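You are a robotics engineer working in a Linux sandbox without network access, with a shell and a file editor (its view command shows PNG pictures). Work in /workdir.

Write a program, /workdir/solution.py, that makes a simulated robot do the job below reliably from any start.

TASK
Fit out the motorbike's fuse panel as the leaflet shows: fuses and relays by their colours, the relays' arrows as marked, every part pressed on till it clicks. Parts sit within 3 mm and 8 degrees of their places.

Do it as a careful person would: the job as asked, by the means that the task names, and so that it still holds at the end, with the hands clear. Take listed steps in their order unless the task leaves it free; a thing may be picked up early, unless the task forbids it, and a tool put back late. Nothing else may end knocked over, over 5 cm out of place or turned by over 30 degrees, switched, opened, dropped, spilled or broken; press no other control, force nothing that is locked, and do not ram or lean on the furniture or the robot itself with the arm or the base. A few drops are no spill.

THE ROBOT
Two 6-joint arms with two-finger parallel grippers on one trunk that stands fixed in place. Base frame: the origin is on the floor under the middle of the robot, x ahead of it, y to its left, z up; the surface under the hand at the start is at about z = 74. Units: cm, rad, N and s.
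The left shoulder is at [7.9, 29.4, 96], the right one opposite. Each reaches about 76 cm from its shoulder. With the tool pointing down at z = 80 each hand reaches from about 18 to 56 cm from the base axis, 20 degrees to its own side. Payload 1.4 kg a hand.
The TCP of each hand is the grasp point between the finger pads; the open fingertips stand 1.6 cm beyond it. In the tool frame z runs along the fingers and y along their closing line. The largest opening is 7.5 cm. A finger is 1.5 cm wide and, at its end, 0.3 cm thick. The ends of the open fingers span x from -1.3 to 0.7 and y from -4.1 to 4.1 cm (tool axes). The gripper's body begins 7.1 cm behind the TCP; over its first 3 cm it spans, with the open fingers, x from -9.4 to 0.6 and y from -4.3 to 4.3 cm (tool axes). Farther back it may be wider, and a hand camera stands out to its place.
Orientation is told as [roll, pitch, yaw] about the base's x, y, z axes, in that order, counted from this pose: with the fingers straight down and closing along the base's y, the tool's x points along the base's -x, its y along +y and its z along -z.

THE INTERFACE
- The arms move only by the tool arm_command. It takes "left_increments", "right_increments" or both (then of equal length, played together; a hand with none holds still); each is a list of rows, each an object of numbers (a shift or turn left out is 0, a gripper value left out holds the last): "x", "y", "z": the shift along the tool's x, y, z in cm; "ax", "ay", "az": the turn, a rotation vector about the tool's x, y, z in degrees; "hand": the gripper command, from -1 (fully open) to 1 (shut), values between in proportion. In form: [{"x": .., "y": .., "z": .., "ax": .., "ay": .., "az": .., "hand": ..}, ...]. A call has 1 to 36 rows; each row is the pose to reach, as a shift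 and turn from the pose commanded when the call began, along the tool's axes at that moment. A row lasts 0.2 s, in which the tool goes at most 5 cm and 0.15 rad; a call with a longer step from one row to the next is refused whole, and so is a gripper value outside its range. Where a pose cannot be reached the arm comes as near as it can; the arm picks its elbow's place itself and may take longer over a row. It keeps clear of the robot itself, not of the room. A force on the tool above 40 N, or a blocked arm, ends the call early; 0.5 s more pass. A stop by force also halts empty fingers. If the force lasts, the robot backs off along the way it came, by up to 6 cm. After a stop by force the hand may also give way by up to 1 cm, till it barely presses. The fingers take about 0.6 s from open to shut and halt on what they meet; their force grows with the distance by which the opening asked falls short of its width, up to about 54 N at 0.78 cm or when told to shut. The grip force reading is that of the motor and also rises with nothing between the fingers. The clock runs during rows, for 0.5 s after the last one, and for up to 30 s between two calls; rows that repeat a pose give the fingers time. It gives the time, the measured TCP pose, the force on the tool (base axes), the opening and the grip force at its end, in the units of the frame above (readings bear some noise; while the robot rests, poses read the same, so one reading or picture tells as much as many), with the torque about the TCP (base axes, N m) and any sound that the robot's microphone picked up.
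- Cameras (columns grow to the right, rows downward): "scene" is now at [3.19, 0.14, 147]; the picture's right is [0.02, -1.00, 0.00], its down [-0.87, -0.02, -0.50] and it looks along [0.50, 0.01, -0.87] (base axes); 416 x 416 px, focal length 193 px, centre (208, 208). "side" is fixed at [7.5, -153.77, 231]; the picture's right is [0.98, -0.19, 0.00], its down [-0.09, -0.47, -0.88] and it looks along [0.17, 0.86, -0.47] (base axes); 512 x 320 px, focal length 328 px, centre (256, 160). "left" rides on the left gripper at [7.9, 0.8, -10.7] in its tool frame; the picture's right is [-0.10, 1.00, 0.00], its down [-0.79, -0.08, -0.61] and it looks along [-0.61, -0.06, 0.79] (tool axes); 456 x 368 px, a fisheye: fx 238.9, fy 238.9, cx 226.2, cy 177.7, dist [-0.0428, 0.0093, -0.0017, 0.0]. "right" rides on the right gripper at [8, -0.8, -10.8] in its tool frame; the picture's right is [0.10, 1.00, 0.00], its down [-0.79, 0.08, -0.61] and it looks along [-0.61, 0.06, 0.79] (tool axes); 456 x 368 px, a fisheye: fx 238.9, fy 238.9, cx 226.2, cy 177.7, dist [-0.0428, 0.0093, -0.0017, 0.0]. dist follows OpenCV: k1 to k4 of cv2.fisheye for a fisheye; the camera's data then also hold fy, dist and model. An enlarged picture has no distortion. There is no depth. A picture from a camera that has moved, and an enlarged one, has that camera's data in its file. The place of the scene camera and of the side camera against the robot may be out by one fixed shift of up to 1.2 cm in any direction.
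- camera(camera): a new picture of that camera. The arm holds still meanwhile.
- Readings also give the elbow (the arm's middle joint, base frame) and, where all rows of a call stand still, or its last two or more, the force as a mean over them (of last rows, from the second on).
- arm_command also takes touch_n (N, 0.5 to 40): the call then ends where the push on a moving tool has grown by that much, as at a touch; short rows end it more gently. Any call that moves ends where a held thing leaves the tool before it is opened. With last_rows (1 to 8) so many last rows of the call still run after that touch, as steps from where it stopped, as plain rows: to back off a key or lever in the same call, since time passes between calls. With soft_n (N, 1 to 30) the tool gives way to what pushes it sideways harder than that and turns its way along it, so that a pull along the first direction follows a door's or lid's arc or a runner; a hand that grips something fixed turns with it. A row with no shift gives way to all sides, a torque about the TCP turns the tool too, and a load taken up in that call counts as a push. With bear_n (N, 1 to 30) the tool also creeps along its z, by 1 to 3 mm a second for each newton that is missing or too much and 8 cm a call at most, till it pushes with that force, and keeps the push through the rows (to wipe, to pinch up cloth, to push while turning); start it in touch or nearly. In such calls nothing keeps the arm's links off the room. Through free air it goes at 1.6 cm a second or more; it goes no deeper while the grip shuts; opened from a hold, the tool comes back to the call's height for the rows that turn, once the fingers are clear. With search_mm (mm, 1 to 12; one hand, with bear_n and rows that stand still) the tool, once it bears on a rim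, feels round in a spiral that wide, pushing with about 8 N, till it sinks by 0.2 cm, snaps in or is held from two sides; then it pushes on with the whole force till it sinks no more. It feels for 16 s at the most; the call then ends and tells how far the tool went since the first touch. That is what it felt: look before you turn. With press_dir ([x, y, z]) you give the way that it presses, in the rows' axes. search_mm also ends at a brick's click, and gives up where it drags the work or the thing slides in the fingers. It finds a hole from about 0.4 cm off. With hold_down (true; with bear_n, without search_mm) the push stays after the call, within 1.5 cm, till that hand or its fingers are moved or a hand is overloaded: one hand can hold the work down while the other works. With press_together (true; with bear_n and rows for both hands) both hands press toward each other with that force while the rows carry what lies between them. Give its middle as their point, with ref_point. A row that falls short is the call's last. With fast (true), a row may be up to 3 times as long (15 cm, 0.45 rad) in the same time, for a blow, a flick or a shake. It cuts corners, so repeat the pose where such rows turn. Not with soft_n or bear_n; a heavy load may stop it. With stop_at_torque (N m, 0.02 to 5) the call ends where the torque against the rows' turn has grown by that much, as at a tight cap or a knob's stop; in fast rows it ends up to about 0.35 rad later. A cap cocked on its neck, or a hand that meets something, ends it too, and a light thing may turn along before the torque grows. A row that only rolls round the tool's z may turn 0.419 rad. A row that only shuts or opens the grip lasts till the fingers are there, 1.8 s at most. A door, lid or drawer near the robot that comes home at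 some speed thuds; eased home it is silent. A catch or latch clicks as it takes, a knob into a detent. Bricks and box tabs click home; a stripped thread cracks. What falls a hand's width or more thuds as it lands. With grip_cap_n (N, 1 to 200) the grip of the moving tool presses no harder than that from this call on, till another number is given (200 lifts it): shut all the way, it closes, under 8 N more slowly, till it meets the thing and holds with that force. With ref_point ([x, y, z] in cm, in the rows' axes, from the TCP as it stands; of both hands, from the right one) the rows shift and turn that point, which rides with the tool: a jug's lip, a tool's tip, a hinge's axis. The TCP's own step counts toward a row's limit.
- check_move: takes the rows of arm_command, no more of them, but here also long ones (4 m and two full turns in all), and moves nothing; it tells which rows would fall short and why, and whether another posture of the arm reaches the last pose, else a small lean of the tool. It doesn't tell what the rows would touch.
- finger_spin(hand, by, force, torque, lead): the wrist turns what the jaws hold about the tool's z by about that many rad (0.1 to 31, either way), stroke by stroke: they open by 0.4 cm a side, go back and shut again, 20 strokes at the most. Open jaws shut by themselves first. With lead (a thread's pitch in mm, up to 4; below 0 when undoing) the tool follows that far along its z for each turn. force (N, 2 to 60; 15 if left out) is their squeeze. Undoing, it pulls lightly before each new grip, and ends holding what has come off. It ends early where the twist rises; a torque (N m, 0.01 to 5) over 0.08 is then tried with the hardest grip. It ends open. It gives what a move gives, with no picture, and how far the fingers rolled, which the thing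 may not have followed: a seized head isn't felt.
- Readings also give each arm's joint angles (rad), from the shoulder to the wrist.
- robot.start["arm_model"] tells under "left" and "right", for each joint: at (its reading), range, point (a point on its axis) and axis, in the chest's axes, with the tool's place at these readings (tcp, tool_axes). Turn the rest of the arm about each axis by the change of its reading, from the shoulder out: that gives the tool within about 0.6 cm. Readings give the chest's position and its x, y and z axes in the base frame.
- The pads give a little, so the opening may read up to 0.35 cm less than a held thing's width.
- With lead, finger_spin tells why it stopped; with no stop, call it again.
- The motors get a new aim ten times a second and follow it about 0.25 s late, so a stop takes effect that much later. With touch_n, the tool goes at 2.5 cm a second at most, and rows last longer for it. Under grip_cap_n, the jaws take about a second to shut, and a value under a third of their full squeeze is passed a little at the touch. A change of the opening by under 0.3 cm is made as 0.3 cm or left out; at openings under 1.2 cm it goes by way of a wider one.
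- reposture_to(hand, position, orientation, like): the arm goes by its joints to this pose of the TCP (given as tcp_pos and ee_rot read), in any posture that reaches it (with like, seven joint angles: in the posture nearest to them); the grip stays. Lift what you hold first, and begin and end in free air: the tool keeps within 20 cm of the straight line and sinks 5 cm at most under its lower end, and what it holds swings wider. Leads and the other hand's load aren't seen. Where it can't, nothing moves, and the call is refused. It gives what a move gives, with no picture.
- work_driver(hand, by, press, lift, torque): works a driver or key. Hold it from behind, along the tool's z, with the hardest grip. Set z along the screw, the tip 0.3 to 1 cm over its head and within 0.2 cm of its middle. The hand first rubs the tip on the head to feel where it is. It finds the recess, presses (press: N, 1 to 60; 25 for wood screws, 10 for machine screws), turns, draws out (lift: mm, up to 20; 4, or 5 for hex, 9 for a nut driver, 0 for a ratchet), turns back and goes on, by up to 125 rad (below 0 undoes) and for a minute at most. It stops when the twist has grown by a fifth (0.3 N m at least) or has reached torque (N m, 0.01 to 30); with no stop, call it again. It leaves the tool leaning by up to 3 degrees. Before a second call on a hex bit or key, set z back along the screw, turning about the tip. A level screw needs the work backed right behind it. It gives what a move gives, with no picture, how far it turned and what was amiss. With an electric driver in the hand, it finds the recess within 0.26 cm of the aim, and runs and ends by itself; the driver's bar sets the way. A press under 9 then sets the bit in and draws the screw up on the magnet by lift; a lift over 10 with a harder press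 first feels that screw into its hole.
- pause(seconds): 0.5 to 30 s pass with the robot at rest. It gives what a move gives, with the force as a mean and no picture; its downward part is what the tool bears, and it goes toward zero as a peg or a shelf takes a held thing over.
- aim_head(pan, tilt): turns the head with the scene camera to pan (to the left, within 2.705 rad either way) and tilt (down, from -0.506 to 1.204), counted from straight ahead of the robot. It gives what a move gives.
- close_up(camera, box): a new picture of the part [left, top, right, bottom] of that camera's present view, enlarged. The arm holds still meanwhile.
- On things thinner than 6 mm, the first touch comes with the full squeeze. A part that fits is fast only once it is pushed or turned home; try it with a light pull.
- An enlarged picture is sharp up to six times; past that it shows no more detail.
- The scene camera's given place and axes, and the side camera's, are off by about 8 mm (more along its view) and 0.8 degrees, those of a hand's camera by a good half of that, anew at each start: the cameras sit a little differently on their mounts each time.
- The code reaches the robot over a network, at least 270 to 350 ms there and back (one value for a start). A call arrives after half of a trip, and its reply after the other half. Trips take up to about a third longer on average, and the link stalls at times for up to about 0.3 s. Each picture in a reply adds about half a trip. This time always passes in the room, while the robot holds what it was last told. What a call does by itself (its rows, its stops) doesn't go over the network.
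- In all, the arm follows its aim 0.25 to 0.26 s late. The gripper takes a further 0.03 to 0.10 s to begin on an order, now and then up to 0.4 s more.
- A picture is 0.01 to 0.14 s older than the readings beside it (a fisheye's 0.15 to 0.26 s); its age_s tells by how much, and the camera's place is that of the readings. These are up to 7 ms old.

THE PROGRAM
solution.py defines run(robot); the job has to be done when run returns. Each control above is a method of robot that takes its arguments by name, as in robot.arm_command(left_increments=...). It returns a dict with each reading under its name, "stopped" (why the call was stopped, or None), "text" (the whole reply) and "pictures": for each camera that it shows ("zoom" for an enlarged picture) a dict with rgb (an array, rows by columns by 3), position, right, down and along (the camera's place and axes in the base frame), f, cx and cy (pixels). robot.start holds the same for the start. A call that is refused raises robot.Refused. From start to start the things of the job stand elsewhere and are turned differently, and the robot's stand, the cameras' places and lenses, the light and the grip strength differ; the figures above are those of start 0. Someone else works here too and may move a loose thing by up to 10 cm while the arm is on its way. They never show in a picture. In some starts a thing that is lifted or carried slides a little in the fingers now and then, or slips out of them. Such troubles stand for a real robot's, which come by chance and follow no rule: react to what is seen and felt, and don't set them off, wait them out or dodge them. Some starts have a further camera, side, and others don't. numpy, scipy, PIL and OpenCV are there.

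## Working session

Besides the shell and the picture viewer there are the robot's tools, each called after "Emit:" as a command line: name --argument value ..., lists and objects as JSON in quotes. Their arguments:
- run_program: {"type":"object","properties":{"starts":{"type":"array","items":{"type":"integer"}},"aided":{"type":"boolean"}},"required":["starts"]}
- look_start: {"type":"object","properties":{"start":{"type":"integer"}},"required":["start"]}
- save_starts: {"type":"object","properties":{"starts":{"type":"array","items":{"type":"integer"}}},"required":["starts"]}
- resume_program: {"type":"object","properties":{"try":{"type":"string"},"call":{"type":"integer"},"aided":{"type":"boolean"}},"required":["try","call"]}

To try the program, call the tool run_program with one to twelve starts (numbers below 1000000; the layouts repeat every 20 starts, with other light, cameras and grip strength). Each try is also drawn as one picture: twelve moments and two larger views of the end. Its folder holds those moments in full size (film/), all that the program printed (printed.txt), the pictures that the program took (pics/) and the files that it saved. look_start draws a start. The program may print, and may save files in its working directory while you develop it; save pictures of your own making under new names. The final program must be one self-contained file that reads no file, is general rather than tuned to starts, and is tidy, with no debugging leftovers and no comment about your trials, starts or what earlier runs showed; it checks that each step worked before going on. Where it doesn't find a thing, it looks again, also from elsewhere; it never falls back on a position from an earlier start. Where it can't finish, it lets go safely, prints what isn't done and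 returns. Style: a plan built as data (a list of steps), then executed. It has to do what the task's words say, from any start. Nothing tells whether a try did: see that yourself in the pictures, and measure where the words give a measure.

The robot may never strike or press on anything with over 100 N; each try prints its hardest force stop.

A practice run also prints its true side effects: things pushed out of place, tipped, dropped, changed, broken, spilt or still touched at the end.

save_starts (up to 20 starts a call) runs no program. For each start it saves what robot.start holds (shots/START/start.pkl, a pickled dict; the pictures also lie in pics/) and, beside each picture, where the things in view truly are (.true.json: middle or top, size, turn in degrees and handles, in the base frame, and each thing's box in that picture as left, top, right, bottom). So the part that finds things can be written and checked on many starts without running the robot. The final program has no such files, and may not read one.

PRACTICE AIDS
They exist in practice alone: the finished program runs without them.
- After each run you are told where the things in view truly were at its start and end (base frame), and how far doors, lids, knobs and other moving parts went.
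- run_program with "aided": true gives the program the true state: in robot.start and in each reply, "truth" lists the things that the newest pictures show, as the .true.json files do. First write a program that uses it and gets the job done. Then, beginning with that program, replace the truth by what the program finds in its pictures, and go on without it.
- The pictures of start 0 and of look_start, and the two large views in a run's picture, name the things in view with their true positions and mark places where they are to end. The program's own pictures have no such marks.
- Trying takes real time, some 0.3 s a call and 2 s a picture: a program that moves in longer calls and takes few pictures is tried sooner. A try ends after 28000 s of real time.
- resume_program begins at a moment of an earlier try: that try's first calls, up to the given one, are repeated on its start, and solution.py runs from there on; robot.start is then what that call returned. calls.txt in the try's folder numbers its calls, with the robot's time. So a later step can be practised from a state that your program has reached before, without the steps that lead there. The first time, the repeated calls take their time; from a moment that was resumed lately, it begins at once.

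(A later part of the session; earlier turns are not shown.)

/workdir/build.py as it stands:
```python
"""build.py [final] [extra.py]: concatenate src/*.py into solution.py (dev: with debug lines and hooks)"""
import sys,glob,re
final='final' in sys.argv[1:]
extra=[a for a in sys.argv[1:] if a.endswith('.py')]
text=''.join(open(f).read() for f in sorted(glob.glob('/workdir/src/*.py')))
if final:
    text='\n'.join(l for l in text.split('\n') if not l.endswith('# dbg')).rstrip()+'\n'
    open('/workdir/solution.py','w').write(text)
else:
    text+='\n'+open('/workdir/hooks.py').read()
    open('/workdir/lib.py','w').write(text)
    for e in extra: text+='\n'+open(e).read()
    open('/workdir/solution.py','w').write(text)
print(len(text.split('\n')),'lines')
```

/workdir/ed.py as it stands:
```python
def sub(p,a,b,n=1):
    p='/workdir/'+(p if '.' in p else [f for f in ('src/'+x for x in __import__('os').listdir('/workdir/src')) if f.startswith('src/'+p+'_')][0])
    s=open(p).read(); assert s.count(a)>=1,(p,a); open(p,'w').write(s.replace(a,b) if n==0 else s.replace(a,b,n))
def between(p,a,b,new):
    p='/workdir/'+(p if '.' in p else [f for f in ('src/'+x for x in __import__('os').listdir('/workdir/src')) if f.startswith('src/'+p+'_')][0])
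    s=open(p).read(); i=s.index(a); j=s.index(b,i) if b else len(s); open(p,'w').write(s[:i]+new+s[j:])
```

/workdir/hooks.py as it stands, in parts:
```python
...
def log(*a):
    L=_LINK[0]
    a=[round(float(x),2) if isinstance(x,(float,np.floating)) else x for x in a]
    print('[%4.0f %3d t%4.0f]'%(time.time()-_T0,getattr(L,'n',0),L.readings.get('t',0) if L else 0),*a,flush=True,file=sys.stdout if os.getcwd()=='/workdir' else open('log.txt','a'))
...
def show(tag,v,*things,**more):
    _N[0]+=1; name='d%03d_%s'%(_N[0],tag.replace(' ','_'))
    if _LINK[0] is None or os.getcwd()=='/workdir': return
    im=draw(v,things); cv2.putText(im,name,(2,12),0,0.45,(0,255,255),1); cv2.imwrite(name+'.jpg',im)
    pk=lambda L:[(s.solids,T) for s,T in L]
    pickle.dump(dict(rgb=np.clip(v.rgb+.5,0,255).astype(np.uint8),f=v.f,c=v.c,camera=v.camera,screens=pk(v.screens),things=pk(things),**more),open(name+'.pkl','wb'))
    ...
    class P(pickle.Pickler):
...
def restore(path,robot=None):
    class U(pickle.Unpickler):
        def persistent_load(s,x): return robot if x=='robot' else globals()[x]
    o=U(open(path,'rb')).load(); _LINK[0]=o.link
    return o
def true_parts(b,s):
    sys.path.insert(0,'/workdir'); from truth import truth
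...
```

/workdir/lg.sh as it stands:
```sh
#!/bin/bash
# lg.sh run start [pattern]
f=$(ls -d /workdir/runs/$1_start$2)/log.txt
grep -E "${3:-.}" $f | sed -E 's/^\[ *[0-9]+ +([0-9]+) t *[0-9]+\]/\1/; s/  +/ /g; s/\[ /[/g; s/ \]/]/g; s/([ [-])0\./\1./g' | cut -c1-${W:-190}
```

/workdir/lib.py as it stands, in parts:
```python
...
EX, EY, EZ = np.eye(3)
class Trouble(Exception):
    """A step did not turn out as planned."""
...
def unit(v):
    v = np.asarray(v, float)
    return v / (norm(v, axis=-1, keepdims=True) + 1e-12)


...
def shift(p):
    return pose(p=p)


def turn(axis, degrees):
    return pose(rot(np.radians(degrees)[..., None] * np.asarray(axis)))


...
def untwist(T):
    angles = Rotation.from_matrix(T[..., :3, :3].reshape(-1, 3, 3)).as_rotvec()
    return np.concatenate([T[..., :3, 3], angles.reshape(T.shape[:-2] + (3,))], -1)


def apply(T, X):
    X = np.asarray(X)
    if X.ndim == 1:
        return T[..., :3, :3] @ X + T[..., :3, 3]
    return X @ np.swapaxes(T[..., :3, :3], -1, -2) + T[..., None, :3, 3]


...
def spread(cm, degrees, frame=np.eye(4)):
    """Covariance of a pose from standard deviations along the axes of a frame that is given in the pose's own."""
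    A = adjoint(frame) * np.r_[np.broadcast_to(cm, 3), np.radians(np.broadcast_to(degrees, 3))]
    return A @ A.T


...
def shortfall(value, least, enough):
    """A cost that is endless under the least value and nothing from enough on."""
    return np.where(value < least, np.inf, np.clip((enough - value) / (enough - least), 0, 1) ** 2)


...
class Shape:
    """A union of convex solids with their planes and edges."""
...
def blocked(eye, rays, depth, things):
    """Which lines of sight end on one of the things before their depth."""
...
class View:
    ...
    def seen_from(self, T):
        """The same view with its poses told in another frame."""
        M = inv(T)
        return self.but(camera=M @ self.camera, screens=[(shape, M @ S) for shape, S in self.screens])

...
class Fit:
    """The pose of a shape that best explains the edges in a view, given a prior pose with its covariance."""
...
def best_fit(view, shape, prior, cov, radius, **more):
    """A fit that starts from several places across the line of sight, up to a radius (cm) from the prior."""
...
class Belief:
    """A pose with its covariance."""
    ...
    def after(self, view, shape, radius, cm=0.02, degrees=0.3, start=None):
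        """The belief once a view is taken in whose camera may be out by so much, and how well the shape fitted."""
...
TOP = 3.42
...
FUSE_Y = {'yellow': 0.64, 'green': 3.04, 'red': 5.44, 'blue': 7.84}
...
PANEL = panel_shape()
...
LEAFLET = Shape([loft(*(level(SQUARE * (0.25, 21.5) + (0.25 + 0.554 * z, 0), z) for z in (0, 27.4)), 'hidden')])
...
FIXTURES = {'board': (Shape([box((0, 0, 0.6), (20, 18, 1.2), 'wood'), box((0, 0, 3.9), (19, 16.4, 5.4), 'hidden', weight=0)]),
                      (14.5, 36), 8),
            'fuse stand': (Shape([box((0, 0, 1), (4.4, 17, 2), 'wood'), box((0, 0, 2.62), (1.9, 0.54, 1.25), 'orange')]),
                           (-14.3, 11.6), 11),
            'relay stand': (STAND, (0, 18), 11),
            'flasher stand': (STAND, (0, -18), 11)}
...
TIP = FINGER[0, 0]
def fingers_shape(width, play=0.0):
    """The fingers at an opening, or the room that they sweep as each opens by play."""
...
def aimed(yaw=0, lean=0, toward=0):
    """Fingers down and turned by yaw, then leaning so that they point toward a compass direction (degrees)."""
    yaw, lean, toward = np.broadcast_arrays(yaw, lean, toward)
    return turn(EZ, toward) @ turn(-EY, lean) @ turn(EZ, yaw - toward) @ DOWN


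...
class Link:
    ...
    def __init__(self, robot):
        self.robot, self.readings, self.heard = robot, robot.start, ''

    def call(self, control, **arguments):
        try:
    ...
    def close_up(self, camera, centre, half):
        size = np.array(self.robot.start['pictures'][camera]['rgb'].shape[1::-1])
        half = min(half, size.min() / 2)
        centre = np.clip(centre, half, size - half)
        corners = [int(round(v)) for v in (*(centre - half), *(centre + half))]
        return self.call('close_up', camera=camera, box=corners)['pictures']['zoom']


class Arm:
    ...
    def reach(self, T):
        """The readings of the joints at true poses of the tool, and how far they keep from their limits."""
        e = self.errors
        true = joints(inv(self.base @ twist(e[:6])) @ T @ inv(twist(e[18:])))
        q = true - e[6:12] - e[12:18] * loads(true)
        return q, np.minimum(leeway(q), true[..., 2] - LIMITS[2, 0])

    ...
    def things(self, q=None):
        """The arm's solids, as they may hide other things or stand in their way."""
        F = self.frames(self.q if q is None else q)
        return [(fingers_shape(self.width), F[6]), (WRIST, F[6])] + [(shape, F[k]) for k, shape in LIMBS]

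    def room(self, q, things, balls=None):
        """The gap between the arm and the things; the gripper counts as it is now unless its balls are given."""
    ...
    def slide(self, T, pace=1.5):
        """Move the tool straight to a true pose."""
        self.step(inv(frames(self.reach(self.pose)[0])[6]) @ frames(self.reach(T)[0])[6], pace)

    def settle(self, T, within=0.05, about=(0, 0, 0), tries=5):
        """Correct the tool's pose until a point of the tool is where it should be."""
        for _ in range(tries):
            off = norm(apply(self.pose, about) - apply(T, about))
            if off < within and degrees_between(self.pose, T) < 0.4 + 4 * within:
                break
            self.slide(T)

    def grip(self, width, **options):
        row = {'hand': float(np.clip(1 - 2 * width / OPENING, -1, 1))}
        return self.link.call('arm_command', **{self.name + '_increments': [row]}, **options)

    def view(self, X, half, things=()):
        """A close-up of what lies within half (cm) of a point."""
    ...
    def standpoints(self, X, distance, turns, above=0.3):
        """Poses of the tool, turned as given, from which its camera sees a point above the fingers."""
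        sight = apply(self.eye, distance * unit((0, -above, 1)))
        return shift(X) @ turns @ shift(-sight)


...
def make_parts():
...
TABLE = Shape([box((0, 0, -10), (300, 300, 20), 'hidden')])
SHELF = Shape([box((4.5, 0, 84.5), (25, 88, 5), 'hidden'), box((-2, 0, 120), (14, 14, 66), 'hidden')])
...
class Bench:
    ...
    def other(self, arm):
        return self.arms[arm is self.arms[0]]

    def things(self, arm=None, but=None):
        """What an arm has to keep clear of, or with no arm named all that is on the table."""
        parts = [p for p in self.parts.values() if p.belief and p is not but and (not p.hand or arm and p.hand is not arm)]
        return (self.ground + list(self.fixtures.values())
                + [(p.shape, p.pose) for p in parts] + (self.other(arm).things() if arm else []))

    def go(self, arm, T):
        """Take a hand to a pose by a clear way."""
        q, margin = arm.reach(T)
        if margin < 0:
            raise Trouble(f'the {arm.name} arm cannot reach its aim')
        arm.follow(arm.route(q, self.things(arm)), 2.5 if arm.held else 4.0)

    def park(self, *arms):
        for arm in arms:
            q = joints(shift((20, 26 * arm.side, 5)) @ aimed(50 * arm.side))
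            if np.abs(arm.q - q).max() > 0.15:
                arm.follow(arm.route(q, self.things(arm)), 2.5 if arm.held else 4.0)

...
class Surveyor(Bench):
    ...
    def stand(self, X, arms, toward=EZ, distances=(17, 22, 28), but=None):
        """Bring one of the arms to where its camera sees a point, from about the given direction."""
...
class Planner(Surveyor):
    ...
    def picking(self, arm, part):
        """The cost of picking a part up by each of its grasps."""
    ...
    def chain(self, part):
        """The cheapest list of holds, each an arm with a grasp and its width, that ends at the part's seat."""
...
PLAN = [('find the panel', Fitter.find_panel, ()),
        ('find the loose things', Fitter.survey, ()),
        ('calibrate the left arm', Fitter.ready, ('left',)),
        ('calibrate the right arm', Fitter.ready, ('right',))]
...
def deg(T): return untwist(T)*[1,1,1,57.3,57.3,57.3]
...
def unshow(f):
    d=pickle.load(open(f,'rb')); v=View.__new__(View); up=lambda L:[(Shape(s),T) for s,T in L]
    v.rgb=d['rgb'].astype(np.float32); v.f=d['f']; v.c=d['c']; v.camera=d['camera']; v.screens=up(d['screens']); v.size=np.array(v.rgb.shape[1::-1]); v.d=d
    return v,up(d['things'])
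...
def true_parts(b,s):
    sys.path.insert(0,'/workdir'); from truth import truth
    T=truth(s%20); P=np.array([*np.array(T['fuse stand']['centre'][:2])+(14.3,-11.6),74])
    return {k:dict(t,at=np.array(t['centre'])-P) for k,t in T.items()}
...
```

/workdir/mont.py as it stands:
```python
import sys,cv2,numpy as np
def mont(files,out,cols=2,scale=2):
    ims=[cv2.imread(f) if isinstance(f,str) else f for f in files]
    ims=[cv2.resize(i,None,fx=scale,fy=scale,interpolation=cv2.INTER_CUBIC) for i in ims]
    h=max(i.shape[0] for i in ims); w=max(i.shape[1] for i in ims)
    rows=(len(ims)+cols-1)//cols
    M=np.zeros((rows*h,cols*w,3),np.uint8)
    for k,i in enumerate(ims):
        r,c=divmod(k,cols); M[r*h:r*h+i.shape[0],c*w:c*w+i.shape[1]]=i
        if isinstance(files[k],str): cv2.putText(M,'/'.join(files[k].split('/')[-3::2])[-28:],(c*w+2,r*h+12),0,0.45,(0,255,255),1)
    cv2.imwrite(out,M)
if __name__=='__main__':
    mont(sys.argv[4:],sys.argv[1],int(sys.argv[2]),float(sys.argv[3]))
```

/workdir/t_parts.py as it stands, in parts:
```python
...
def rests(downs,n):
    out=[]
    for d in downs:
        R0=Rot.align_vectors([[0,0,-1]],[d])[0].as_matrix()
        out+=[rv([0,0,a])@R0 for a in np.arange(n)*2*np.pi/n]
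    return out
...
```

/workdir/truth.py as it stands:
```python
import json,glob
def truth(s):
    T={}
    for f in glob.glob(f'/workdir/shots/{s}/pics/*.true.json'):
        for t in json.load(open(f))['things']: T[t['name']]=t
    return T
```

Emit:
run_program --starts '[20,21,22,23]'

```text
start 20: the program ran to its end; ended at 560 s after 286 calls; force stops 0; side effects: none; picture: runs/012_start20/film.png
truly, at the start (base frame, cm): yellow blade fuse middle [31.0, 10.9, 74.3], turned 90.0 degrees; red blade fuse middle [30.7, 29.9, 74.3], turned -55.0 degrees; blue blade fuse middle [39.7, -4.4, 74.3], turned -1.0 degrees; green blade fuse middle [28.9, 3.0, 74.3], turned -67.0 degrees; white relay middle [46.9, 26.0, 75.4], turned -44.0 degrees; blue relay middle [41.2, 25.5, 75.4], turned 138.0 degrees; flasher can middle [61.2, 11.9, 75.5], turned -102.0 degrees; red ignition unit middle [31.6, -8.6, 75.2], turned -152.0 degrees; clear fuse lid middle [34.6, -19.5, 75.2], turned 49.0 degrees; orange blade fuse middle [36.5, 12.0, 76.3], turned -90.0 degrees; fuse stand middle [36.5, 12.0, 75.0], turned -90.0 degrees; flasher stand middle [51.0, -17.5, 75.2], turned -90.0 degrees; relay stand middle [48.9, 19.6, 75.2], turned -108.0 degrees; float chamber lid middle [58.7, 36.2, 77.2], turned -90.0 degrees
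truly, at the end (base frame, cm): yellow blade fuse middle [36.4, -1.3, 74.3], turned 144.0 degrees; red blade fuse middle [30.7, 29.9, 74.3], turned -55.0 degrees; blue blade fuse middle [39.7, -4.4, 74.3], turned -1.0 degrees; green blade fuse middle [28.9, 3.0, 74.3], turned -67.0 degrees; white relay middle [46.9, 26.0, 75.4], turned -44.0 degrees; blue relay middle [41.2, 25.5, 75.4], turned 138.0 degrees; flasher can middle [61.2, 11.9, 75.5], turned -102.0 degrees; red ignition unit middle [31.6, -8.6, 75.2], turned -152.0 degrees; clear fuse lid middle [35.1, -16.9, 75.2], turned 45.0 degrees
FAILED fit the yellow fuse the yellow fuse did not find its socket
FAILED fit the flasher can the flasher can cannot be grasped as it lies
FAILED fit the lid the right arm cannot reach its aim

start 21: the program ran to its end; ended at 688 s after 389 calls; force stops 0; side effects: none; picture: runs/012_start21/film.png
truly, at the start (base frame, cm): yellow blade fuse middle [27.3, 40.6, 74.3], turned -26.0 degrees; red blade fuse middle [21.4, 28.6, 74.3], turned -8.0 degrees; blue blade fuse middle [32.6, 24.4, 74.6], turned 172.0 degrees; green blade fuse middle [28.3, 7.1, 74.3], turned 90.0 degrees; white relay middle [49.5, 34.0, 75.4], turned -70.0 degrees; blue relay middle [42.0, 38.5, 75.4], turned 25.0 degrees; flasher can middle [51.8, -3.3, 75.5], turned -108.0 degrees; red ignition unit middle [24.4, -4.6, 75.2], turned 99.0 degrees; clear fuse lid middle [22.6, 8.9, 75.2], turned -73.0 degrees; orange blade fuse middle [26.5, 27.0, 76.3], turned -90.0 degrees; fuse stand middle [26.5, 27.0, 75.0], turned -90.0 degrees; flasher stand middle [36.1, -4.3, 75.2], turned -88.0 degrees; relay stand middle [40.8, 33.7, 75.2], turned -88.0 degrees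; float chamber lid middle [48.7, 51.2, 77.2], turned -90.0 degrees; brass float middle [55.2, 46.5, 77.8], turned -90.0 degrees; carburettor parts board middle [55.5, 51.5, 77.0], turned -90.0 degrees
truly, at the end (base frame, cm): yellow blade fuse middle [27.3, 40.6, 74.3], turned -26.0 degrees; red blade fuse middle [21.4, 28.6, 74.3], turned -8.0 degrees; blue blade fuse middle [32.6, 24.4, 74.6], turned 172.0 degrees; green blade fuse middle [29.0, 11.6, 74.3], turned -48.0 degrees; white relay middle [44.6, 22.5, 78.6], turned -90.0 degrees; blue relay middle [42.0, 38.5, 75.4], turned 25.0 degrees; flasher can middle [51.8, -3.3, 75.5], turned -108.0 degrees; red ignition unit middle [37.4, 9.1, 80.1], turned -90.0 degrees; clear fuse lid middle [22.6, 8.9, 75.2], turned -73.0 degrees; float chamber lid middle [48.7, 51.2, 77.2], turned -90.0 degrees; black carburettor top middle [54.0, 56.5, 77.2], turned -90.0 degrees; relay stand middle [40.8, 33.7, 75.2], turned -87.0 degrees; orange blade fuse middle [26.5, 27.0, 76.3], turned -90.0 degrees; fuse stand middle [26.5, 27.0, 75.0], turned -90.0 degrees; brass float middle [55.2, 46.5, 77.8], turned -90.0 degrees; carburettor parts board middle [55.5, 51.5, 77.0], turned -90.0 degrees
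FAILED fit the green fuse the green fuse did not find its socket

start 22: the program ran to its end; ended at 712 s after 384 calls; force stops 0; side effects: none; picture: runs/012_start22/film.png
truly, at the start (base frame, cm): yellow blade fuse middle [31.3, 36.8, 74.3], turned 144.0 degrees; red blade fuse middle [38.0, 26.9, 74.3], turned 3.0 degrees; blue blade fuse middle [31.9, 8.0, 74.3], turned 77.0 degrees; green blade fuse middle [35.3, 15.0, 74.3], turned -146.0 degrees; white relay middle [58.0, 31.3, 75.4], turned 131.0 degrees; blue relay middle [41.1, 35.3, 75.4], turned 33.0 degrees; flasher can middle [54.4, 3.9, 77.0], turned 94.0 degrees; red ignition unit middle [24.4, 16.2, 75.2], turned -103.0 degrees; clear fuse lid middle [30.9, -8.7, 75.2], turned -6.0 degrees; orange blade fuse middle [31.5, 22.0, 76.3], turned -90.0 degrees; fuse stand middle [31.5, 22.0, 75.0], turned -90.0 degrees; relay stand middle [49.3, 26.9, 75.2], turned -90.0 degrees; flasher stand middle [46.0, -7.5, 75.2], turned -90.0 degrees; float chamber lid middle [53.7, 46.2, 77.2], turned -90.0 degrees; brass float middle [60.2, 41.5, 77.8], turned -90.0 degrees; black carburettor top middle [59.0, 51.5, 77.2], turned -90.0 degrees
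truly, at the end (base frame, cm): yellow blade fuse middle [31.3, 36.8, 74.3], turned 144.0 degrees; red blade fuse middle [33.1, 2.7, 74.3], turned -134.0 degrees; blue blade fuse middle [31.9, 8.0, 74.3], turned 77.0 degrees; green blade fuse middle [35.3, 15.0, 74.3], turned -146.0 degrees; white relay middle [58.0, 31.3, 75.4], turned 131.0 degrees; blue relay middle [41.1, 35.3, 75.4], turned 33.0 degrees; flasher can middle [54.4, 3.9, 77.0], turned 94.0 degrees; red ignition unit middle [42.4, 4.1, 80.1], turned 90.0 degrees; clear fuse lid middle [30.9, -8.7, 75.2], turned -6.0 degrees; float chamber lid middle [53.7, 46.2, 77.2], turned -90.0 degrees; black carburettor top middle [59.0, 51.5, 77.2], turned -90.0 degrees; orange blade fuse middle [31.5, 22.0, 76.3], turned -90.0 degrees; fuse stand middle [31.5, 22.0, 75.0], turned -90.0 degrees; brass float middle [60.2, 41.5, 77.8], turned -90.0 degrees; carburettor parts board middle [60.5, 46.5, 77.0], turned -90.0 degrees; relay stand middle [49.3, 26.9, 75.2], turned -90.0 degrees
FAILED fit the flasher can the flasher can cannot be grasped as it lies
FAILED fit the red fuse the red fuse did not find its socket

start 23: the program ran to its end; ended at 569 s after 317 calls; force stops 0; side effects: none; picture: runs/012_start23/film.png
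truly, at the start (base frame, cm): yellow blade fuse middle [37.3, 39.3, 74.3], turned 106.0 degrees; red blade fuse middle [28.7, 38.5, 74.3], turned -104.0 degrees; blue blade fuse middle [26.5, 27.6, 74.3], turned 59.0 degrees; green blade fuse middle [36.6, 14.2, 74.3], turned 159.0 degrees; white relay middle [56.4, 27.1, 75.4], turned 43.0 degrees; blue relay middle [42.9, 35.9, 75.4], turned 164.0 degrees; flasher can middle [23.6, 5.4, 75.5], turned 75.0 degrees; red ignition unit middle [32.4, 4.7, 75.2], turned -111.0 degrees; clear fuse lid middle [31.3, -7.4, 75.2], turned 55.0 degrees; orange blade fuse middle [31.5, 22.0, 76.3], turned -90.0 degrees; fuse stand middle [31.5, 22.0, 75.0], turned -90.0 degrees; flasher stand middle [46.0, -7.5, 75.2], turned -90.0 degrees; relay stand middle [42.7, 31.0, 75.2], turned -101.0 degrees; float chamber lid middle [53.7, 46.2, 77.2], turned -90.0 degrees; brass float middle [60.2, 41.5, 77.8], turned -90.0 degrees
truly, at the end (base frame, cm): yellow blade fuse middle [37.3, 39.3, 74.3], turned 106.0 degrees; red blade fuse middle [28.7, 38.5, 74.3], turned -104.0 degrees; blue blade fuse middle [26.5, 27.6, 74.3], turned 59.0 degrees; green blade fuse middle [36.6, 14.2, 74.3], turned 159.0 degrees; white relay middle [56.4, 27.1, 75.4], turned 43.0 degrees; blue relay middle [49.6, 10.8, 78.6], turned -90.0 degrees; flasher can middle [23.6, 5.4, 75.5], turned 75.0 degrees; red ignition unit middle [32.4, 4.7, 75.2], turned -111.0 degrees; clear fuse lid middle [42.4, 14.7, 78.8], turned 90.0 degrees; float chamber lid middle [53.7, 46.2, 77.2], turned -90.0 degrees; relay stand middle [42.7, 31.0, 75.2], turned -101.0 degrees; black carburettor top middle [59.0, 51.5, 77.2], turned -90.0 degrees; orange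 blade fuse middle [31.5, 22.0, 76.3], turned -90.0 degrees; fuse stand middle [31.5, 22.0, 75.0], turned -90.0 degrees
FAILED fit the blue fuse the blue fuse cannot be grasped as it lies
```

```bash
cd /workdir; ./lg.sh 012 20 | sed -n '/===== fit the yellow/,$p' | grep -vE "spot|leaflet|fixture|checkpoint|tips|offer" | head -62
```

```text
68 ===== fit the yellow fuse
74 identify yellow fuse .93 [-.01 -1. .01]
75 stand fuse stand .73 [-.29 .22 -.04 .01 .02 -.18]
78 look yellow fuse .87 917 1.0 [-20.25 10.59 .18] [-.06 .07 .05 .21 -.17 -.61]
78 chain yellow fuse 5.04 [('right', [.0, 1.0, .0], [1.0, .0, .0], [.0, .2, .4]), ('left', [-.3, .0, -1.0], [.0, -1.0, .0], [.0, .0, .6])]
86 look yellow fuse .78 873 .99 [-20.02 10.58 .37] [-.23 -.19 .01 .21 -.09 -.07]
92 look yellow fuse .78 1015 1.0 [-19.89 10.5 .44] [-.12 -.07 .08 -.14 .14 .]
98 down [.14 -.14 -.34 .02 -.08 .25] [-2.3 -2.4 2.6]
100 settled [.06 .09 -.2 -.08 .16 .02] [-3. -3.8 8.2]
101 shut right 1.74 1.87 [-2.8 -2.2 7.9]
103 inspect yellow fuse .8 692 1.0 [-.11 -. -.07 .23 -.36 .03] 1.74
103 chain yellow fuse 5.19 [('right', [.0, 1.0, .0], [1.0, .0, .0], [-.0, .0, .4]), ('left', [.3, .0, -1.0], [.0, 1.0, .0], [-.1, .0, .9])]
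105 inspect yellow fuse .84 681 .98 [. -. -.01 -.11 -.1 -.01] 1.74
122 in [.09 .26 -.13 -.49 .32 -.16] [-1.7 1.9 -.2]
124 settled [.02 .02 .05 -.08 .02 -.05] [-2. 2.2 1.6]
125 shut left .45 .5 [-1.4 2.5 .4]
128 inspect yellow fuse .72 362 .68 [-.01 .02 .04 .44 .92 .54] .42
129 chain yellow fuse .46 [('left', [.2, .0, -1.0], [.0, 1.0, .0], [-.0, .0, .8])]
132 inspect yellow fuse .58 374 .68 [-.05 .01 .13 .09 -.71 -.58] .42
133 socket .74 [. .09 -.] [.14 .22 .21]
139 press [-.29 .02 -.84 .09 -.3 -.18] .94 [4.2 -3.3 2.9] .42
140 press [-.29 .04 -.81 .09 -.3 -.18] .95 [4. -3.5 4.6] .42
141 press [-.27 -. -.75 . -.17 -.07] .84 [-3.9 3.1 2.3] .42
142 press [-.17 -.06 -.75 .03 -.17 .04] .94 [2.1 -1.5 8.9] .42
143 press [-.18 . -.66 .11 -.29 -.07] .95 [1. .2 13.2] .42
145 eased [-.17 .17 -.84 -.03 -.01 -.25] [1.8 -2.1 .1] 
146 TROUBLE the yellow fuse did not find its socket
148 chain yellow fuse .6 [('left', [.3, .0, -1.0], [.0, 1.0, .0], [.0, .0, .7])]
151 inspect yellow fuse .59 390 .7 [-.06 . .1 -.05 .15 -.48] .42
152 socket .74 [-.09 -.03 -.01] [.09 .25 .15]
158 press [-.25 -.12 -.91 .01 -.08 -.09] 1.03 [3.2 -2.4 4.4] .42
159 press [-.26 -.01 -.83 .1 -.31 -.14] .99 [3.2 -3. 6.4] .42
160 press [-.19 -.06 -.8 .1 -.31 -.14] .98 [-.8 .2 7.8] .42
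161 press [-.24 .05 -.72 .07 -.2 -.25] .94 [-3.5 3. 9.] .42
162 press [-.19 .03 -.68 .04 -.2 -.14] .99 [-.3 .3 14.3] .42
164 eased [-.36 .13 -.86 .08 -.32 -.41] [-3.8 .9 .3] 
165 TROUBLE the yellow fuse did not find its socket
167 chain yellow fuse .68 [('left', [.3, .0, -1.0], [.0, 1.0, .0], [.1, .0, .6])]
170 inspect yellow fuse .57 472 .7 [-.08 -.02 .14 -.77 .41 .04] .42
171 socket .73 [. .11 -.] [.19 .1 .2]
177 press [-.32 . -.9 .02 -.08 -.39] 1.12 [1.9 -2.5 8.] .42
178 press [-.22 -.05 -.86 .15 -.31 -.28] 1.15 [2.5 -1.6 13.4] .42
180 eased [-.27 -.01 -.94 .61 -.91 -.37] [3. -2.1 6.6] 
181 TROUBLE the yellow fuse did not find its socket
183 chain yellow fuse .79 [('left', [.2, .0, -1.0], [.0, 1.0, .0], [.2, .0, .5])]
186 inspect yellow fuse .62 453 .69 [-.06 -.01 .1 -.32 .53 -.09] .42
187 socket .73 [-.06 -.01 .01] [.14 .21 .12]
193 press [-.23 -.04 -.96 .11 -.02 .01] 1.24 [.6 .2 12.6] .42
195 eased [-.24 -.04 -.99 .1 -.14 .01] [-2.3 2. 9.9] 
196 TROUBLE the yellow fuse did not find its socket
196 FAILED fit the yellow fuse the yellow fuse did not find its socket
203 ===== fit the flasher can
208 identify flasher can .56 [-.21 -.98 -.01]
209 stand relay stand .86 [.08 .23 -.01 . .01 -.34]
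212 look flasher can .56 1130 1.0 [10.15 11.55 1.29] [.06 -.2 -.04 .8 .45 .1]
212 TROUBLE the flasher can cannot be grasped as it lies
220 identify flasher can .59 [-.21 -.98 -.]
221 stand relay stand .86 [-.02 .04 -.01 -. .01 -.02]
224 look flasher can .6 1178 1.0 [10.15 11.58 1.26] [.03 .07 .01 2.49 -.07 .17]
224 TROUBLE the flasher can cannot be grasped as it lies
232 identify flasher can .57 [-.21 -.98 -.]
233 stand relay stand .86 [-.01 . -.01 . .01 .03]
```

```bash
cd /workdir && python3 - <<'E'
from ed import *
between('h','    def stand(','    def locate','''    def stand(self, X, arms, toward=EZ, distances=(17, 22, 28), but=None, beside=None):
        """Bring one of the arms to where its camera sees a point, from about one of the given directions.

        The other arm is parked, unless the view is taken beside it.
        """
        turns = aimed(*(self.rng.uniform(lo, hi, 2500) for lo, hi in ((-150, 150), (0, 85), (-180, 180))))
        options, others = [], beside.things() if beside else []
        for arm, distance in itertools.product(arms, distances):
            poses = arm.standpoints(X, distance, turns)
            q, margin = arm.reach(poses)
            eyes = (poses @ arm.eye)[:, :3, 3]
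            astray = norm(unit(eyes - X)[:, None] - unit(toward).reshape(-1, 3), axis=2).min(1)
            cost = (6 * astray ** 2 + shortfall(margin, 0.08, 0.4) + distance / 7 + 0.25 * np.abs(q - arm.q).max(1)
                    + 0.6 * poses[:, 2, 2] + norm(X[:2] - arm.base[:2, 3]) / 15)
            i = np.argsort(cost)[:min(300, np.isfinite(cost).sum())]
            cost[i] += shortfall(arm.room(q[i], self.things() + others), 2.0, 3.0)
            cost[i] += 4 * blocked(X, unit(eyes[i] - X), distance, self.things(but=but) + others)
            options += [(cost[k], arm, poses[k]) for k in i if np.isfinite(cost[k])]
        if not options:
            raise Trouble('no hand can get a view')
        _, arm, T = min(options, key=lambda option: option[0])
        if not beside:
            self.park(self.other(arm))
        self.go(arm, T)
        self.link.call('pause', seconds=0.5)
        return arm

''')
E
ls runs/012_start20/ck_*; cat > x_tip.py <<'E'
def run(robot):
    b=restore('/workdir/runs/012_start20/ck_068_cal.pkl',robot); b.link.n=0
    L,R=b.arms
    for a,h,X,to in((L,R,np.array([-0.5,-2.5,TOP]),(-1,-0.4,0.3)),(R,L,np.array([-3.5,-3,TOP]),(-1,0.3,0.3))):
        b.park(h); a.grip(0); T=shift(X)@aimed(-20*a.side)@shift(-TIP*EZ); b.go(a,shift(3*EZ)@T); a.settle(shift(1.0*EZ)@T)
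        b.stand(X+EZ,[h],to,(24,30),beside=a)
        for z in (1.0,0.5,0.2,0,-0.3):
            a.settle(shift(z*EZ)@T,0.05,tries=2)
            v=h.view(X,8,a.things()); P=best_fit(v,PANEL,np.eye(4),spread(0.3,1,shift(X)),0.5)
            v=h.view(X+EZ,2.5).seen_from(P.T); F=fingers_shape(a.width)
            f=Belief(a.pose,spread(.3,.5)).after(v,F,0.5)
            log(a.name,z,'tip',apply(a.pose,TIP*EZ)-X,'push',a.push,'seen',apply(f[0].T,TIP*EZ)-X,f[1].score,P.score,v.camera[:3,3]-X)
            show('tip',v,(F,f[1].T),(PANEL,np.eye(4)))
            if z==1.0:
                v=a.view(X,8); P=best_fit(v,PANEL,np.eye(4),spread(0.3,1,shift(X)),0.5); log('own',apply(inv(P.T)@a.pose,TIP*EZ)-X,P.score)
        a.slide(shift(4*EZ)@T); b.park(h,a)
E
python3 build.py x_tip.py
```

```text
runs/012_start20/ck_068_cal.pkl
runs/012_start20/ck_139_hover_yellow_fuse.pkl
runs/012_start20/ck_158_hover_yellow_fuse.pkl
runs/012_start20/ck_177_hover_yellow_fuse.pkl
runs/012_start20/ck_193_hover_yellow_fuse.pkl
1884 lines
```

Emit:
resume_program --try "012_start20" --call 68

```text
start 20: the program crashed; ended at 161 s after 2 calls; force stops 0; side effects: none; picture: runs/013_start20/film.png
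truly, at the start (base frame, cm): yellow blade fuse middle [31.0, 10.9, 74.3], turned 90.0 degrees; red blade fuse middle [30.7, 29.9, 74.3], turned -55.0 degrees; blue blade fuse middle [39.7, -4.4, 74.3], turned -1.0 degrees; green blade fuse middle [28.9, 3.0, 74.3], turned -67.0 degrees; white relay middle [46.9, 26.0, 75.4], turned -44.0 degrees; blue relay middle [41.2, 25.5, 75.4], turned 138.0 degrees; flasher can middle [61.2, 11.9, 75.5], turned -102.0 degrees; red ignition unit middle [31.6, -8.6, 75.2], turned -152.0 degrees; clear fuse lid middle [34.6, -19.5, 75.2], turned 49.0 degrees; orange blade fuse middle [36.5, 12.0, 76.3], turned -90.0 degrees; fuse stand middle [36.5, 12.0, 75.0], turned -90.0 degrees; flasher stand middle [51.0, -17.5, 75.2], turned -90.0 degrees; relay stand middle [48.9, 19.6, 75.2], turned -108.0 degrees; float chamber lid middle [58.7, 36.2, 77.2], turned -90.0 degrees
truly, at the end (base frame, cm): yellow blade fuse middle [31.0, 10.9, 74.3], turned 90.0 degrees; red blade fuse middle [30.7, 29.9, 74.3], turned -55.0 degrees; blue blade fuse middle [39.7, -4.4, 74.3], turned -1.0 degrees; green blade fuse middle [28.9, 3.0, 74.3], turned -67.0 degrees; white relay middle [46.9, 26.0, 75.4], turned -44.0 degrees; blue relay middle [41.2, 25.5, 75.4], turned 138.0 degrees; flasher can middle [61.2, 11.9, 75.5], turned -102.0 degrees; red ignition unit middle [31.6, -8.6, 75.2], turned -152.0 degrees; clear fuse lid middle [34.6, -19.5, 75.2], turned 49.0 degrees
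Traceback (most recent call last):
  File "solution.py", line 1872, in run
    b.park(h); a.grip(0); T=shift(X)@aimed(-20*a.side)@shift(-TIP*EZ); b.go(a,shift(3*EZ)@T); a.settle(shift(1.0*EZ)@T)
                                                                       ~~~~^^^^^^^^^^^^^^^^^
  File "solution.py", line 971, in go
    raise Trouble(f'the {arm.name} arm cannot reach its aim')
<run_path>.Trouble: the left arm cannot reach its aim
```

```bash
cd /workdir && python3 - <<'E'
from ed import *
sub('e',"        size = np.array(self.robot.start['pictures'][camera]['rgb'].shape[1::-1])\n","        size = self.sizes[camera]\n")
sub('e',"robot, robot.start, ''\n","robot, robot.start, ''\n        self.sizes = {name: np.array(p['rgb'].shape[1::-1]) for name, p in robot.start['pictures'].items()}\n")
sub('hooks.py',"_LINK[0]=o.link\n","_LINK[0]=o.link\n    if not hasattr(o.link,'sizes'): o.link.sizes=dict(scene=np.array([416,416]),left=np.array([456,368]),right=np.array([456,368]))\n")
sub('x_tip.py',"[-0.5,-2.5,TOP]),(-1,-0.4,0.3)","[0.2,3.7,TOP]),(-0.1,-1,0.45)")
sub('x_tip.py',"aimed(-20*a.side)","aimed(-25*a.side,10,-25*a.side)")
E
python3 build.py x_tip.py
```

```text
1886 lines
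```

Emit:
resume_program --try "012_start20" --call 68

```text
start 20: the program ran to its end; ended at 260 s after 62 calls; force stops 0; side effects: none; picture: runs/014_start20/film.png
truly, at the start (base frame, cm): yellow blade fuse middle [31.0, 10.9, 74.3], turned 90.0 degrees; red blade fuse middle [30.7, 29.9, 74.3], turned -55.0 degrees; blue blade fuse middle [39.7, -4.4, 74.3], turned -1.0 degrees; green blade fuse middle [28.9, 3.0, 74.3], turned -67.0 degrees; white relay middle [46.9, 26.0, 75.4], turned -44.0 degrees; blue relay middle [41.2, 25.5, 75.4], turned 138.0 degrees; flasher can middle [61.2, 11.9, 75.5], turned -102.0 degrees; red ignition unit middle [31.6, -8.6, 75.2], turned -152.0 degrees; clear fuse lid middle [34.6, -19.5, 75.2], turned 49.0 degrees; orange blade fuse middle [36.5, 12.0, 76.3], turned -90.0 degrees; fuse stand middle [36.5, 12.0, 75.0], turned -90.0 degrees; flasher stand middle [51.0, -17.5, 75.2], turned -90.0 degrees; relay stand middle [48.9, 19.6, 75.2], turned -108.0 degrees; float chamber lid middle [58.7, 36.2, 77.2], turned -90.0 degrees
truly, at the end (base frame, cm): yellow blade fuse middle [31.0, 10.9, 74.3], turned 90.0 degrees; red blade fuse middle [30.7, 29.9, 74.3], turned -55.0 degrees; white relay middle [46.9, 26.0, 75.4], turned -44.0 degrees; blue relay middle [41.2, 25.5, 75.4], turned 138.0 degrees; flasher can middle [61.2, 11.9, 75.5], turned -102.0 degrees; red ignition unit middle [31.6, -8.6, 75.2], turned -152.0 degrees; clear fuse lid middle [34.6, -19.5, 75.2], turned 49.0 degrees
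```

```bash
cd /workdir && ./lg.sh 014 20; python3 mont.py /tmp/m.png 5 0.65 runs/014_start20/d*_tip.jpg
```

```text
10 left 1.0 tip [.36 -.13 1.25] push 1.0 seen [.58 -.25 .92] .77 .65 [-2.34 -22.52 9.86]
11 own [.36 -.22 1.23] .78
14 left .5 tip [-.02 -.02 .5] push 2.7 seen [.25 -.1 .14] .81 .65 [-2.33 -22.52 9.87]
18 left .2 tip [.01 .04 .34] push 4.9 seen [.25 -.1 .13] .81 .65 [-2.32 -22.5 9.87]
22 left 0 tip [-.02 .09 .28] push 10.6 seen [.26 -.02 .1] .78 .66 [-2.33 -22.5 9.87]
26 left -.3 tip [-.14 -.01 .04] push 23.1 seen [.25 -.04 .11] .79 .65 [-2.34 -22.49 9.88]
42 right 1.0 tip [.04 -. 1.04] push .2 seen [.16 .16 .84] .52 .72 [-21.06 8. 8.97]
43 own [-.03 .03 1.05] .65
47 right .5 tip [-.04 -.04 .46] push -.4 seen [.24 .02 .25] .47 .72 [-21.07 8. 8.98]
51 right .2 tip [.02 -.1 .37] push 8.0 seen [.13 .06 .28] .48 .72 [-21.09 7.99 8.99]
55 right 0 tip [-.04 -.08 .24] push 12.9 seen [.26 .02 .24] .48 .72 [-21.1 7.98 9.]
59 right -.3 tip [-.18 -.01 .03] push 26.6 seen [.24 .02 .24] .47 .72 [-21.13 7.97 9.01]
```

View /tmp/m.png

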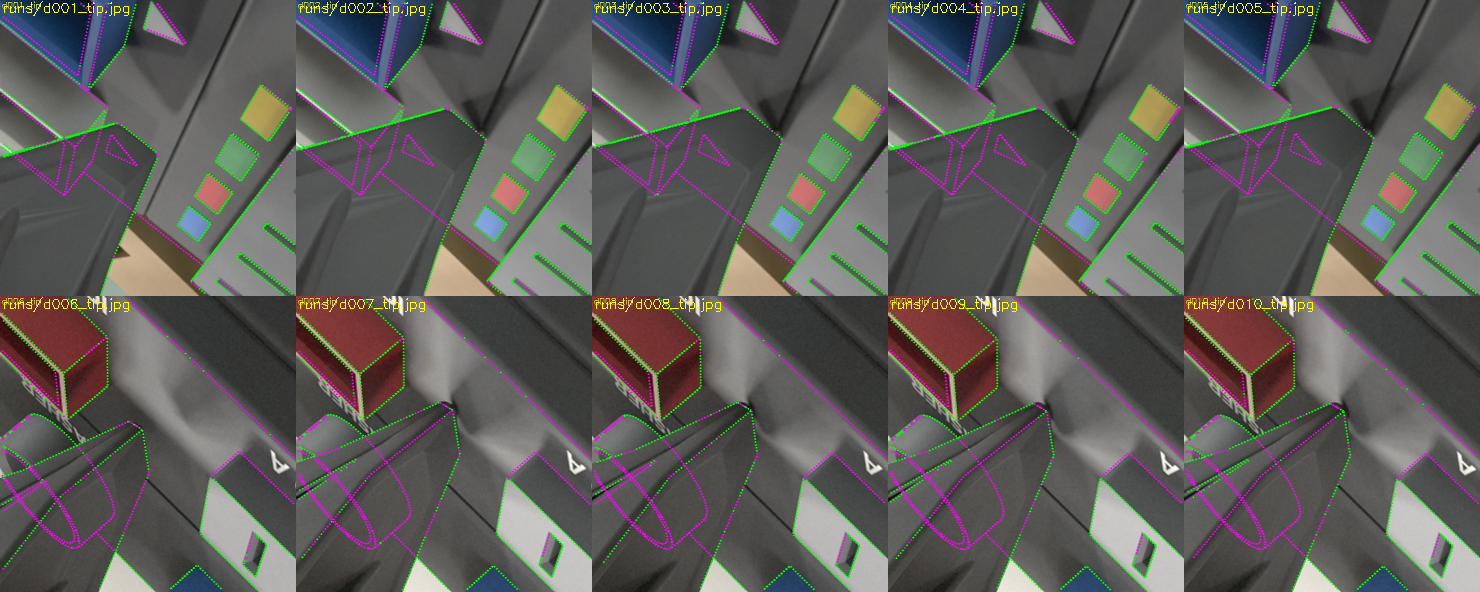

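```bash
cd /workdir && cat > t_fing2.py <<'E'
from lib import *
import glob
out=[]
for d in sorted(glob.glob('runs/009_*')+glob.glob('runs/011_*')+glob.glob('runs/012_*')):
    fs=sorted(glob.glob(d+'/d*_fingers.pkl'))
    for f1,f2 in zip(fs[::2],fs[1::2]):
        r=[]
        for f in(f1,f2):
            v,th=unshow(f); sh,T=th[0]; w=2*(sh.solids[0][0][0,0,1]+0.054)
            # each finger on its own, shift along y only
            ys=[]
            for k in(0,3):
                one=Shape(sh.solids[k:k+3]); v.screens=[]
                if f==f1: T0=T
                ft=Fit(v,one,T0,spread((1e-3,.3,1e-3),1e-3),8); ys.append(untwist(inv(T0)@ft.T)[1])
            r.append((w,w+ys[0]-ys[1]))
        (w1,s1),(w2,s2)=r; out.append([w1,w2,s1-w1,s2-w2,100*((s1-s2)/(w1-w2)-1),*deg(T)])
out=np.array(out); print(out[::2]); print(out.mean(0),out.std(0),len(out),sep='\n')
E
python3 t_fing2.py
```

```text
[[ 5.    1.5  -0.    0.04 -1.22 -0.54 -0.12  1.24  0.32  0.06 -0.35]
 [ 4.99  1.49 -0.    0.07 -2.14  0.21  0.43  0.24 -0.24  0.67 -0.12]
 [ 4.99  1.5  -0.    0.05 -1.3   0.34 -0.05 -0.13 -0.17  0.86 -0.03]
 [ 5.    1.5  -0.    0.05 -1.5   0.54 -0.01  0.7   0.19  0.77 -0.28]
 [ 5.    1.5  -0.    0.04 -1.2  -0.64 -0.12  0.84  0.32  0.04 -0.31]
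 [ 4.99  1.51  0.    0.04 -1.21  0.04 -0.18 -0.31 -0.11  0.2   0.45]
 [ 5.    1.5   0.    0.06 -1.82  0.07  0.36 -0.21 -0.    0.2   0.29]
 [ 5.02  1.49 -0.    0.08 -2.14  0.14  0.23 -0.13 -0.33  0.6   0.25]
 [ 4.99  1.5  -0.    0.06 -1.72  0.09  0.1   0.16 -0.    0.03 -0.28]
 [ 5.01  1.5  -0.    0.06 -1.59 -0.5   0.07  0.5  -0.01  0.31 -0.66]]
[ 5.    1.5  -0.    0.06 -1.71  0.02  0.02  0.17 -0.07  0.42 -0.08]
[0.01 0.01 0.   0.01 0.34 0.38 0.21 0.51 0.2  0.28 0.32]
20
```

```bash
cd /workdir && python3 - <<'E'
from ed import *
between('d','FINGER = np.array','TIP = ','''FINGER = np.array([(1.59, -0.682, 0.526, 0.005, 0.298), (-1.053, -2.956, 0.594, 0.076, 0.726),
                   (-3.94, -5.464, 0.628, 0.258, 1.908), (-6.2, -9.4, 0.65, 0.26, 2.15)])
''')
E
python3 build.py; cat > offline.py <<'E'
from lib import *
import lib
from truth import truth
NAMES={'white relay':'white relay','blue relay':'blue relay','flasher can':'flasher can','ignition unit':'red ignition unit','lid':'clear fuse lid',**{c+' fuse':c+' blade fuse' for c in FUSE_Y}}
def bench(s,flip=0,leaf=None):
    b=restore('/workdir/runs/012_start20/ck_068_cal.pkl'); T=truth(s); P=np.array([*np.array(T['fuse stand']['centre'][:2])+(14.3,-11.6),74]); t=true_parts(b,s)
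    b.ground=[(TABLE,np.eye(4)),(SHELF,shift(-P)),(PANEL,np.eye(4))]; b.parts=make_parts()
    for a in b.arms: a.base=shift(-P)@a.shoulder; a.errors[:]=0; a.eye=a.mount
    b.fixtures={'leaflet':(LEAFLET,shift(({0:14.85,1:18.9,6:18,12:17.7}.get(s,18),0,0))),'board':(FIXTURES['board'][0],shift((14.5,36,0)))}
    for n in('fuse stand','relay stand','flasher stand'):
        if n in t: b.fixtures[n]=(FIXTURES[n][0],shift(t[n]['at']*(1,1,0))@turn(EZ,t[n]['yaw']+90))
    for k,n in NAMES.items():
        if n not in t: continue
        p=b.parts[k]; X=t[n]['at']; yaw=t[n]['yaw']
        if k=='lid': R=turn(EZ,yaw+90)
        elif X[2]>3.3: R=turn(EZ,yaw+90)
        else:
            R=p.rests[0]; z=R[:3,2]; R=turn(EZ,yaw+180*flip+(90 if k=='ignition unit' else 0)-np.degrees(np.arctan2(z[1],z[0])))@R
        p.belief=Belief(shift(X)@R@shift(-p.shape.middle),np.eye(6))
    return b
E
cat > t_all.py <<'E'
from offline import *
import sys
for s in eval(sys.argv[1]):
    row=[]
    for flip in(0,1):
        b=bench(s,flip); r=[]
        for k in [a[2][0] for a in PLAN[4:]]:
            p=b.parts[k]
            if not p.belief: r.append('   ?  '); continue
            got=[]; lib.log=lambda *a:got.append(a)
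            h=b.chain(p); r.append('%4.1f/%d'%(got[-1][2],len(h)) if h else ' -%s-  '%('P' if not any(np.isfinite(b.picking(a,p)).any() for a in b.arms) else 'C'))
            p.belief=Belief(p.seat,np.eye(6)); p.seated=True
        row.append(' '.join(r))
    print('%2d'%s,' | '.join(row),flush=True)
E
(python3 t_all.py "range(0,10)" > /tmp/a1 2>&1 & python3 t_all.py "range(10,20)" > /tmp/a2 2>&1; wait); cat /tmp/a1 /tmp/a2
```

```text
1869 lines
 0  5.2/2  7.9/3  6.4/2  2.4/2  4.3/2  4.3/2  6.3/3  6.1/2  3.1/1 |  5.4/2  6.2/3  8.9/3  2.3/2  4.5/2  4.4/2  5.3/2  5.5/2  3.1/1
 1  6.6/3  6.8/3  3.9/2  2.2/2  7.3/3  5.8/2  -P-    -P-    2.1/1 |  -P-    -P-    4.4/2  4.8/2  5.9/2  3.7/2  -C-    -P-    2.1/1
 2  5.3/3  5.8/3  6.9/2  3.4/2  5.3/2  7.1/2  7.3/3  6.0/2  1.4/1 |  5.8/3  5.7/3  9.5/3  2.7/2  7.1/3  8.9/3  7.4/2  3.7/2  1.4/1
 3  -P-    5.5/3  5.7/2  2.3/2  5.6/2  8.8/2  7.4/2  9.2/3  1.5/1 |  -P-    5.6/3  4.1/2  2.2/2  5.5/2  7.3/2  7.1/3  8.9/2  1.5/1
 4  5.6/3  5.8/3  3.6/2  2.7/2  7.9/3  -P-    7.7/3  -C-    1.3/1 |  6.6/3  6.4/3  3.9/2  2.6/2  7.7/3  -P-    7.8/3  7.1/3  1.3/1
 5  6.3/2  7.0/3  9.5/2  2.7/2  4.8/2  4.4/2  5.3/2  3.8/2  1.7/1 |  6.1/2  8.7/2  9.2/2  2.5/2  4.5/2  5.0/2  6.3/3  6.0/2  1.7/1
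 6  7.3/2  -P-    -C-    -P-    5.9/2  9.1/3  5.3/2  8.4/2  2.9/1 |  6.8/2  -P-    7.2/3  -P-    4.4/2  7.1/2  7.4/3  6.8/2  2.9/1
 7  5.8/2  5.4/3  4.5/2  2.4/2  4.5/2  5.8/2  7.0/2  -P-    1.4/1 |  5.4/2  7.4/2  4.7/2  2.3/2  4.5/2  3.7/2  8.3/3  -C-    1.4/1
 8  8.5/3  7.0/3  9.1/2  3.1/2  7.4/2  -C-    9.2/1  6.9/3  1.4/1 |  8.2/3  7.7/3 10.7/3  3.1/2  6.5/3  7.0/3  6.3/3  -C-    1.4/1
 9  5.7/3  5.7/3  4.4/2  2.3/2  6.0/2  9.1/3  7.8/3  -C-    1.8/1 |  5.6/3  7.0/3  5.3/2  2.4/2  6.0/2  9.1/2  8.0/3  -C-    1.8/1
10  6.4/2  6.8/3  -P-    4.2/2  4.3/2  4.3/2    ?    5.4/2  3.0/1 |  6.9/2  6.9/3  -P-    4.2/2  5.9/2  6.0/3    ?    7.3/3  3.0/1
11  6.3/3  -P-    -P-    2.9/2  7.5/2  3.8/2  8.4/1  7.4/3  1.4/1 |  5.9/3  9.8/3  -P-    2.9/2  5.7/2  7.9/3  8.1/2  6.8/2  1.4/1
12  6.0/3  1.5/1  -P-    3.0/2  6.3/3  5.3/2  5.6/2  5.2/2  2.1/1 |  5.9/3  1.5/1  -P-    2.9/2  5.3/2  3.8/2  7.1/3  6.0/2  2.1/1
13  1.6/1  5.8/3  -P-    3.1/2  5.8/2  5.2/2  7.1/3  9.7/3  1.4/1 |  1.6/1  5.6/3  8.5/3  3.0/2  7.1/3  6.0/2  7.5/2  -C-    1.4/1
14  6.1/3  6.0/3  6.1/2  4.0/2  5.3/2  4.4/2  5.6/2  8.2/2  1.5/1 |  8.2/2  6.5/3  4.6/2  4.1/2  6.3/3  4.3/2  7.1/3  8.3/3  1.5/1
15  -P-    6.5/3  6.6/2  2.4/2  3.9/2  3.7/2  5.2/2  5.3/2  1.4/1 |  -P-    -C-    5.4/2  2.5/2  6.2/2  6.7/3  6.9/2  4.4/2  1.4/1
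16  8.4/3  -C-   10.2/3  4.3/2  5.9/2  6.2/2  7.2/3 11.4/2  1.7/1 |  7.9/3  8.2/3  -P-    4.3/2  8.8/3  5.0/2  7.2/3  8.4/3  1.7/1
17  6.4/3  5.2/3  4.7/2  2.9/2  5.3/2  6.4/2  5.9/2  8.2/2  2.1/1 |  6.3/3  6.1/3  5.3/2  2.9/2  6.3/3  5.3/2  5.9/2  6.8/3  2.1/1
18  3.9/2  5.2/3  4.0/2  4.1/2  7.9/3  6.8/2  7.3/2  9.2/3  3.5/1 |  4.1/2  5.3/3  4.1/2  2.2/2  4.5/2  4.3/2  6.2/2  6.4/2  3.5/1
19  6.0/2  -P-    -C-    4.2/3  5.9/2  5.5/2  7.4/3  6.4/2  3.9/1 |  6.8/2  -P-    -C-    4.3/3  4.4/2  5.5/2  5.3/2  6.7/2  3.9/1
```

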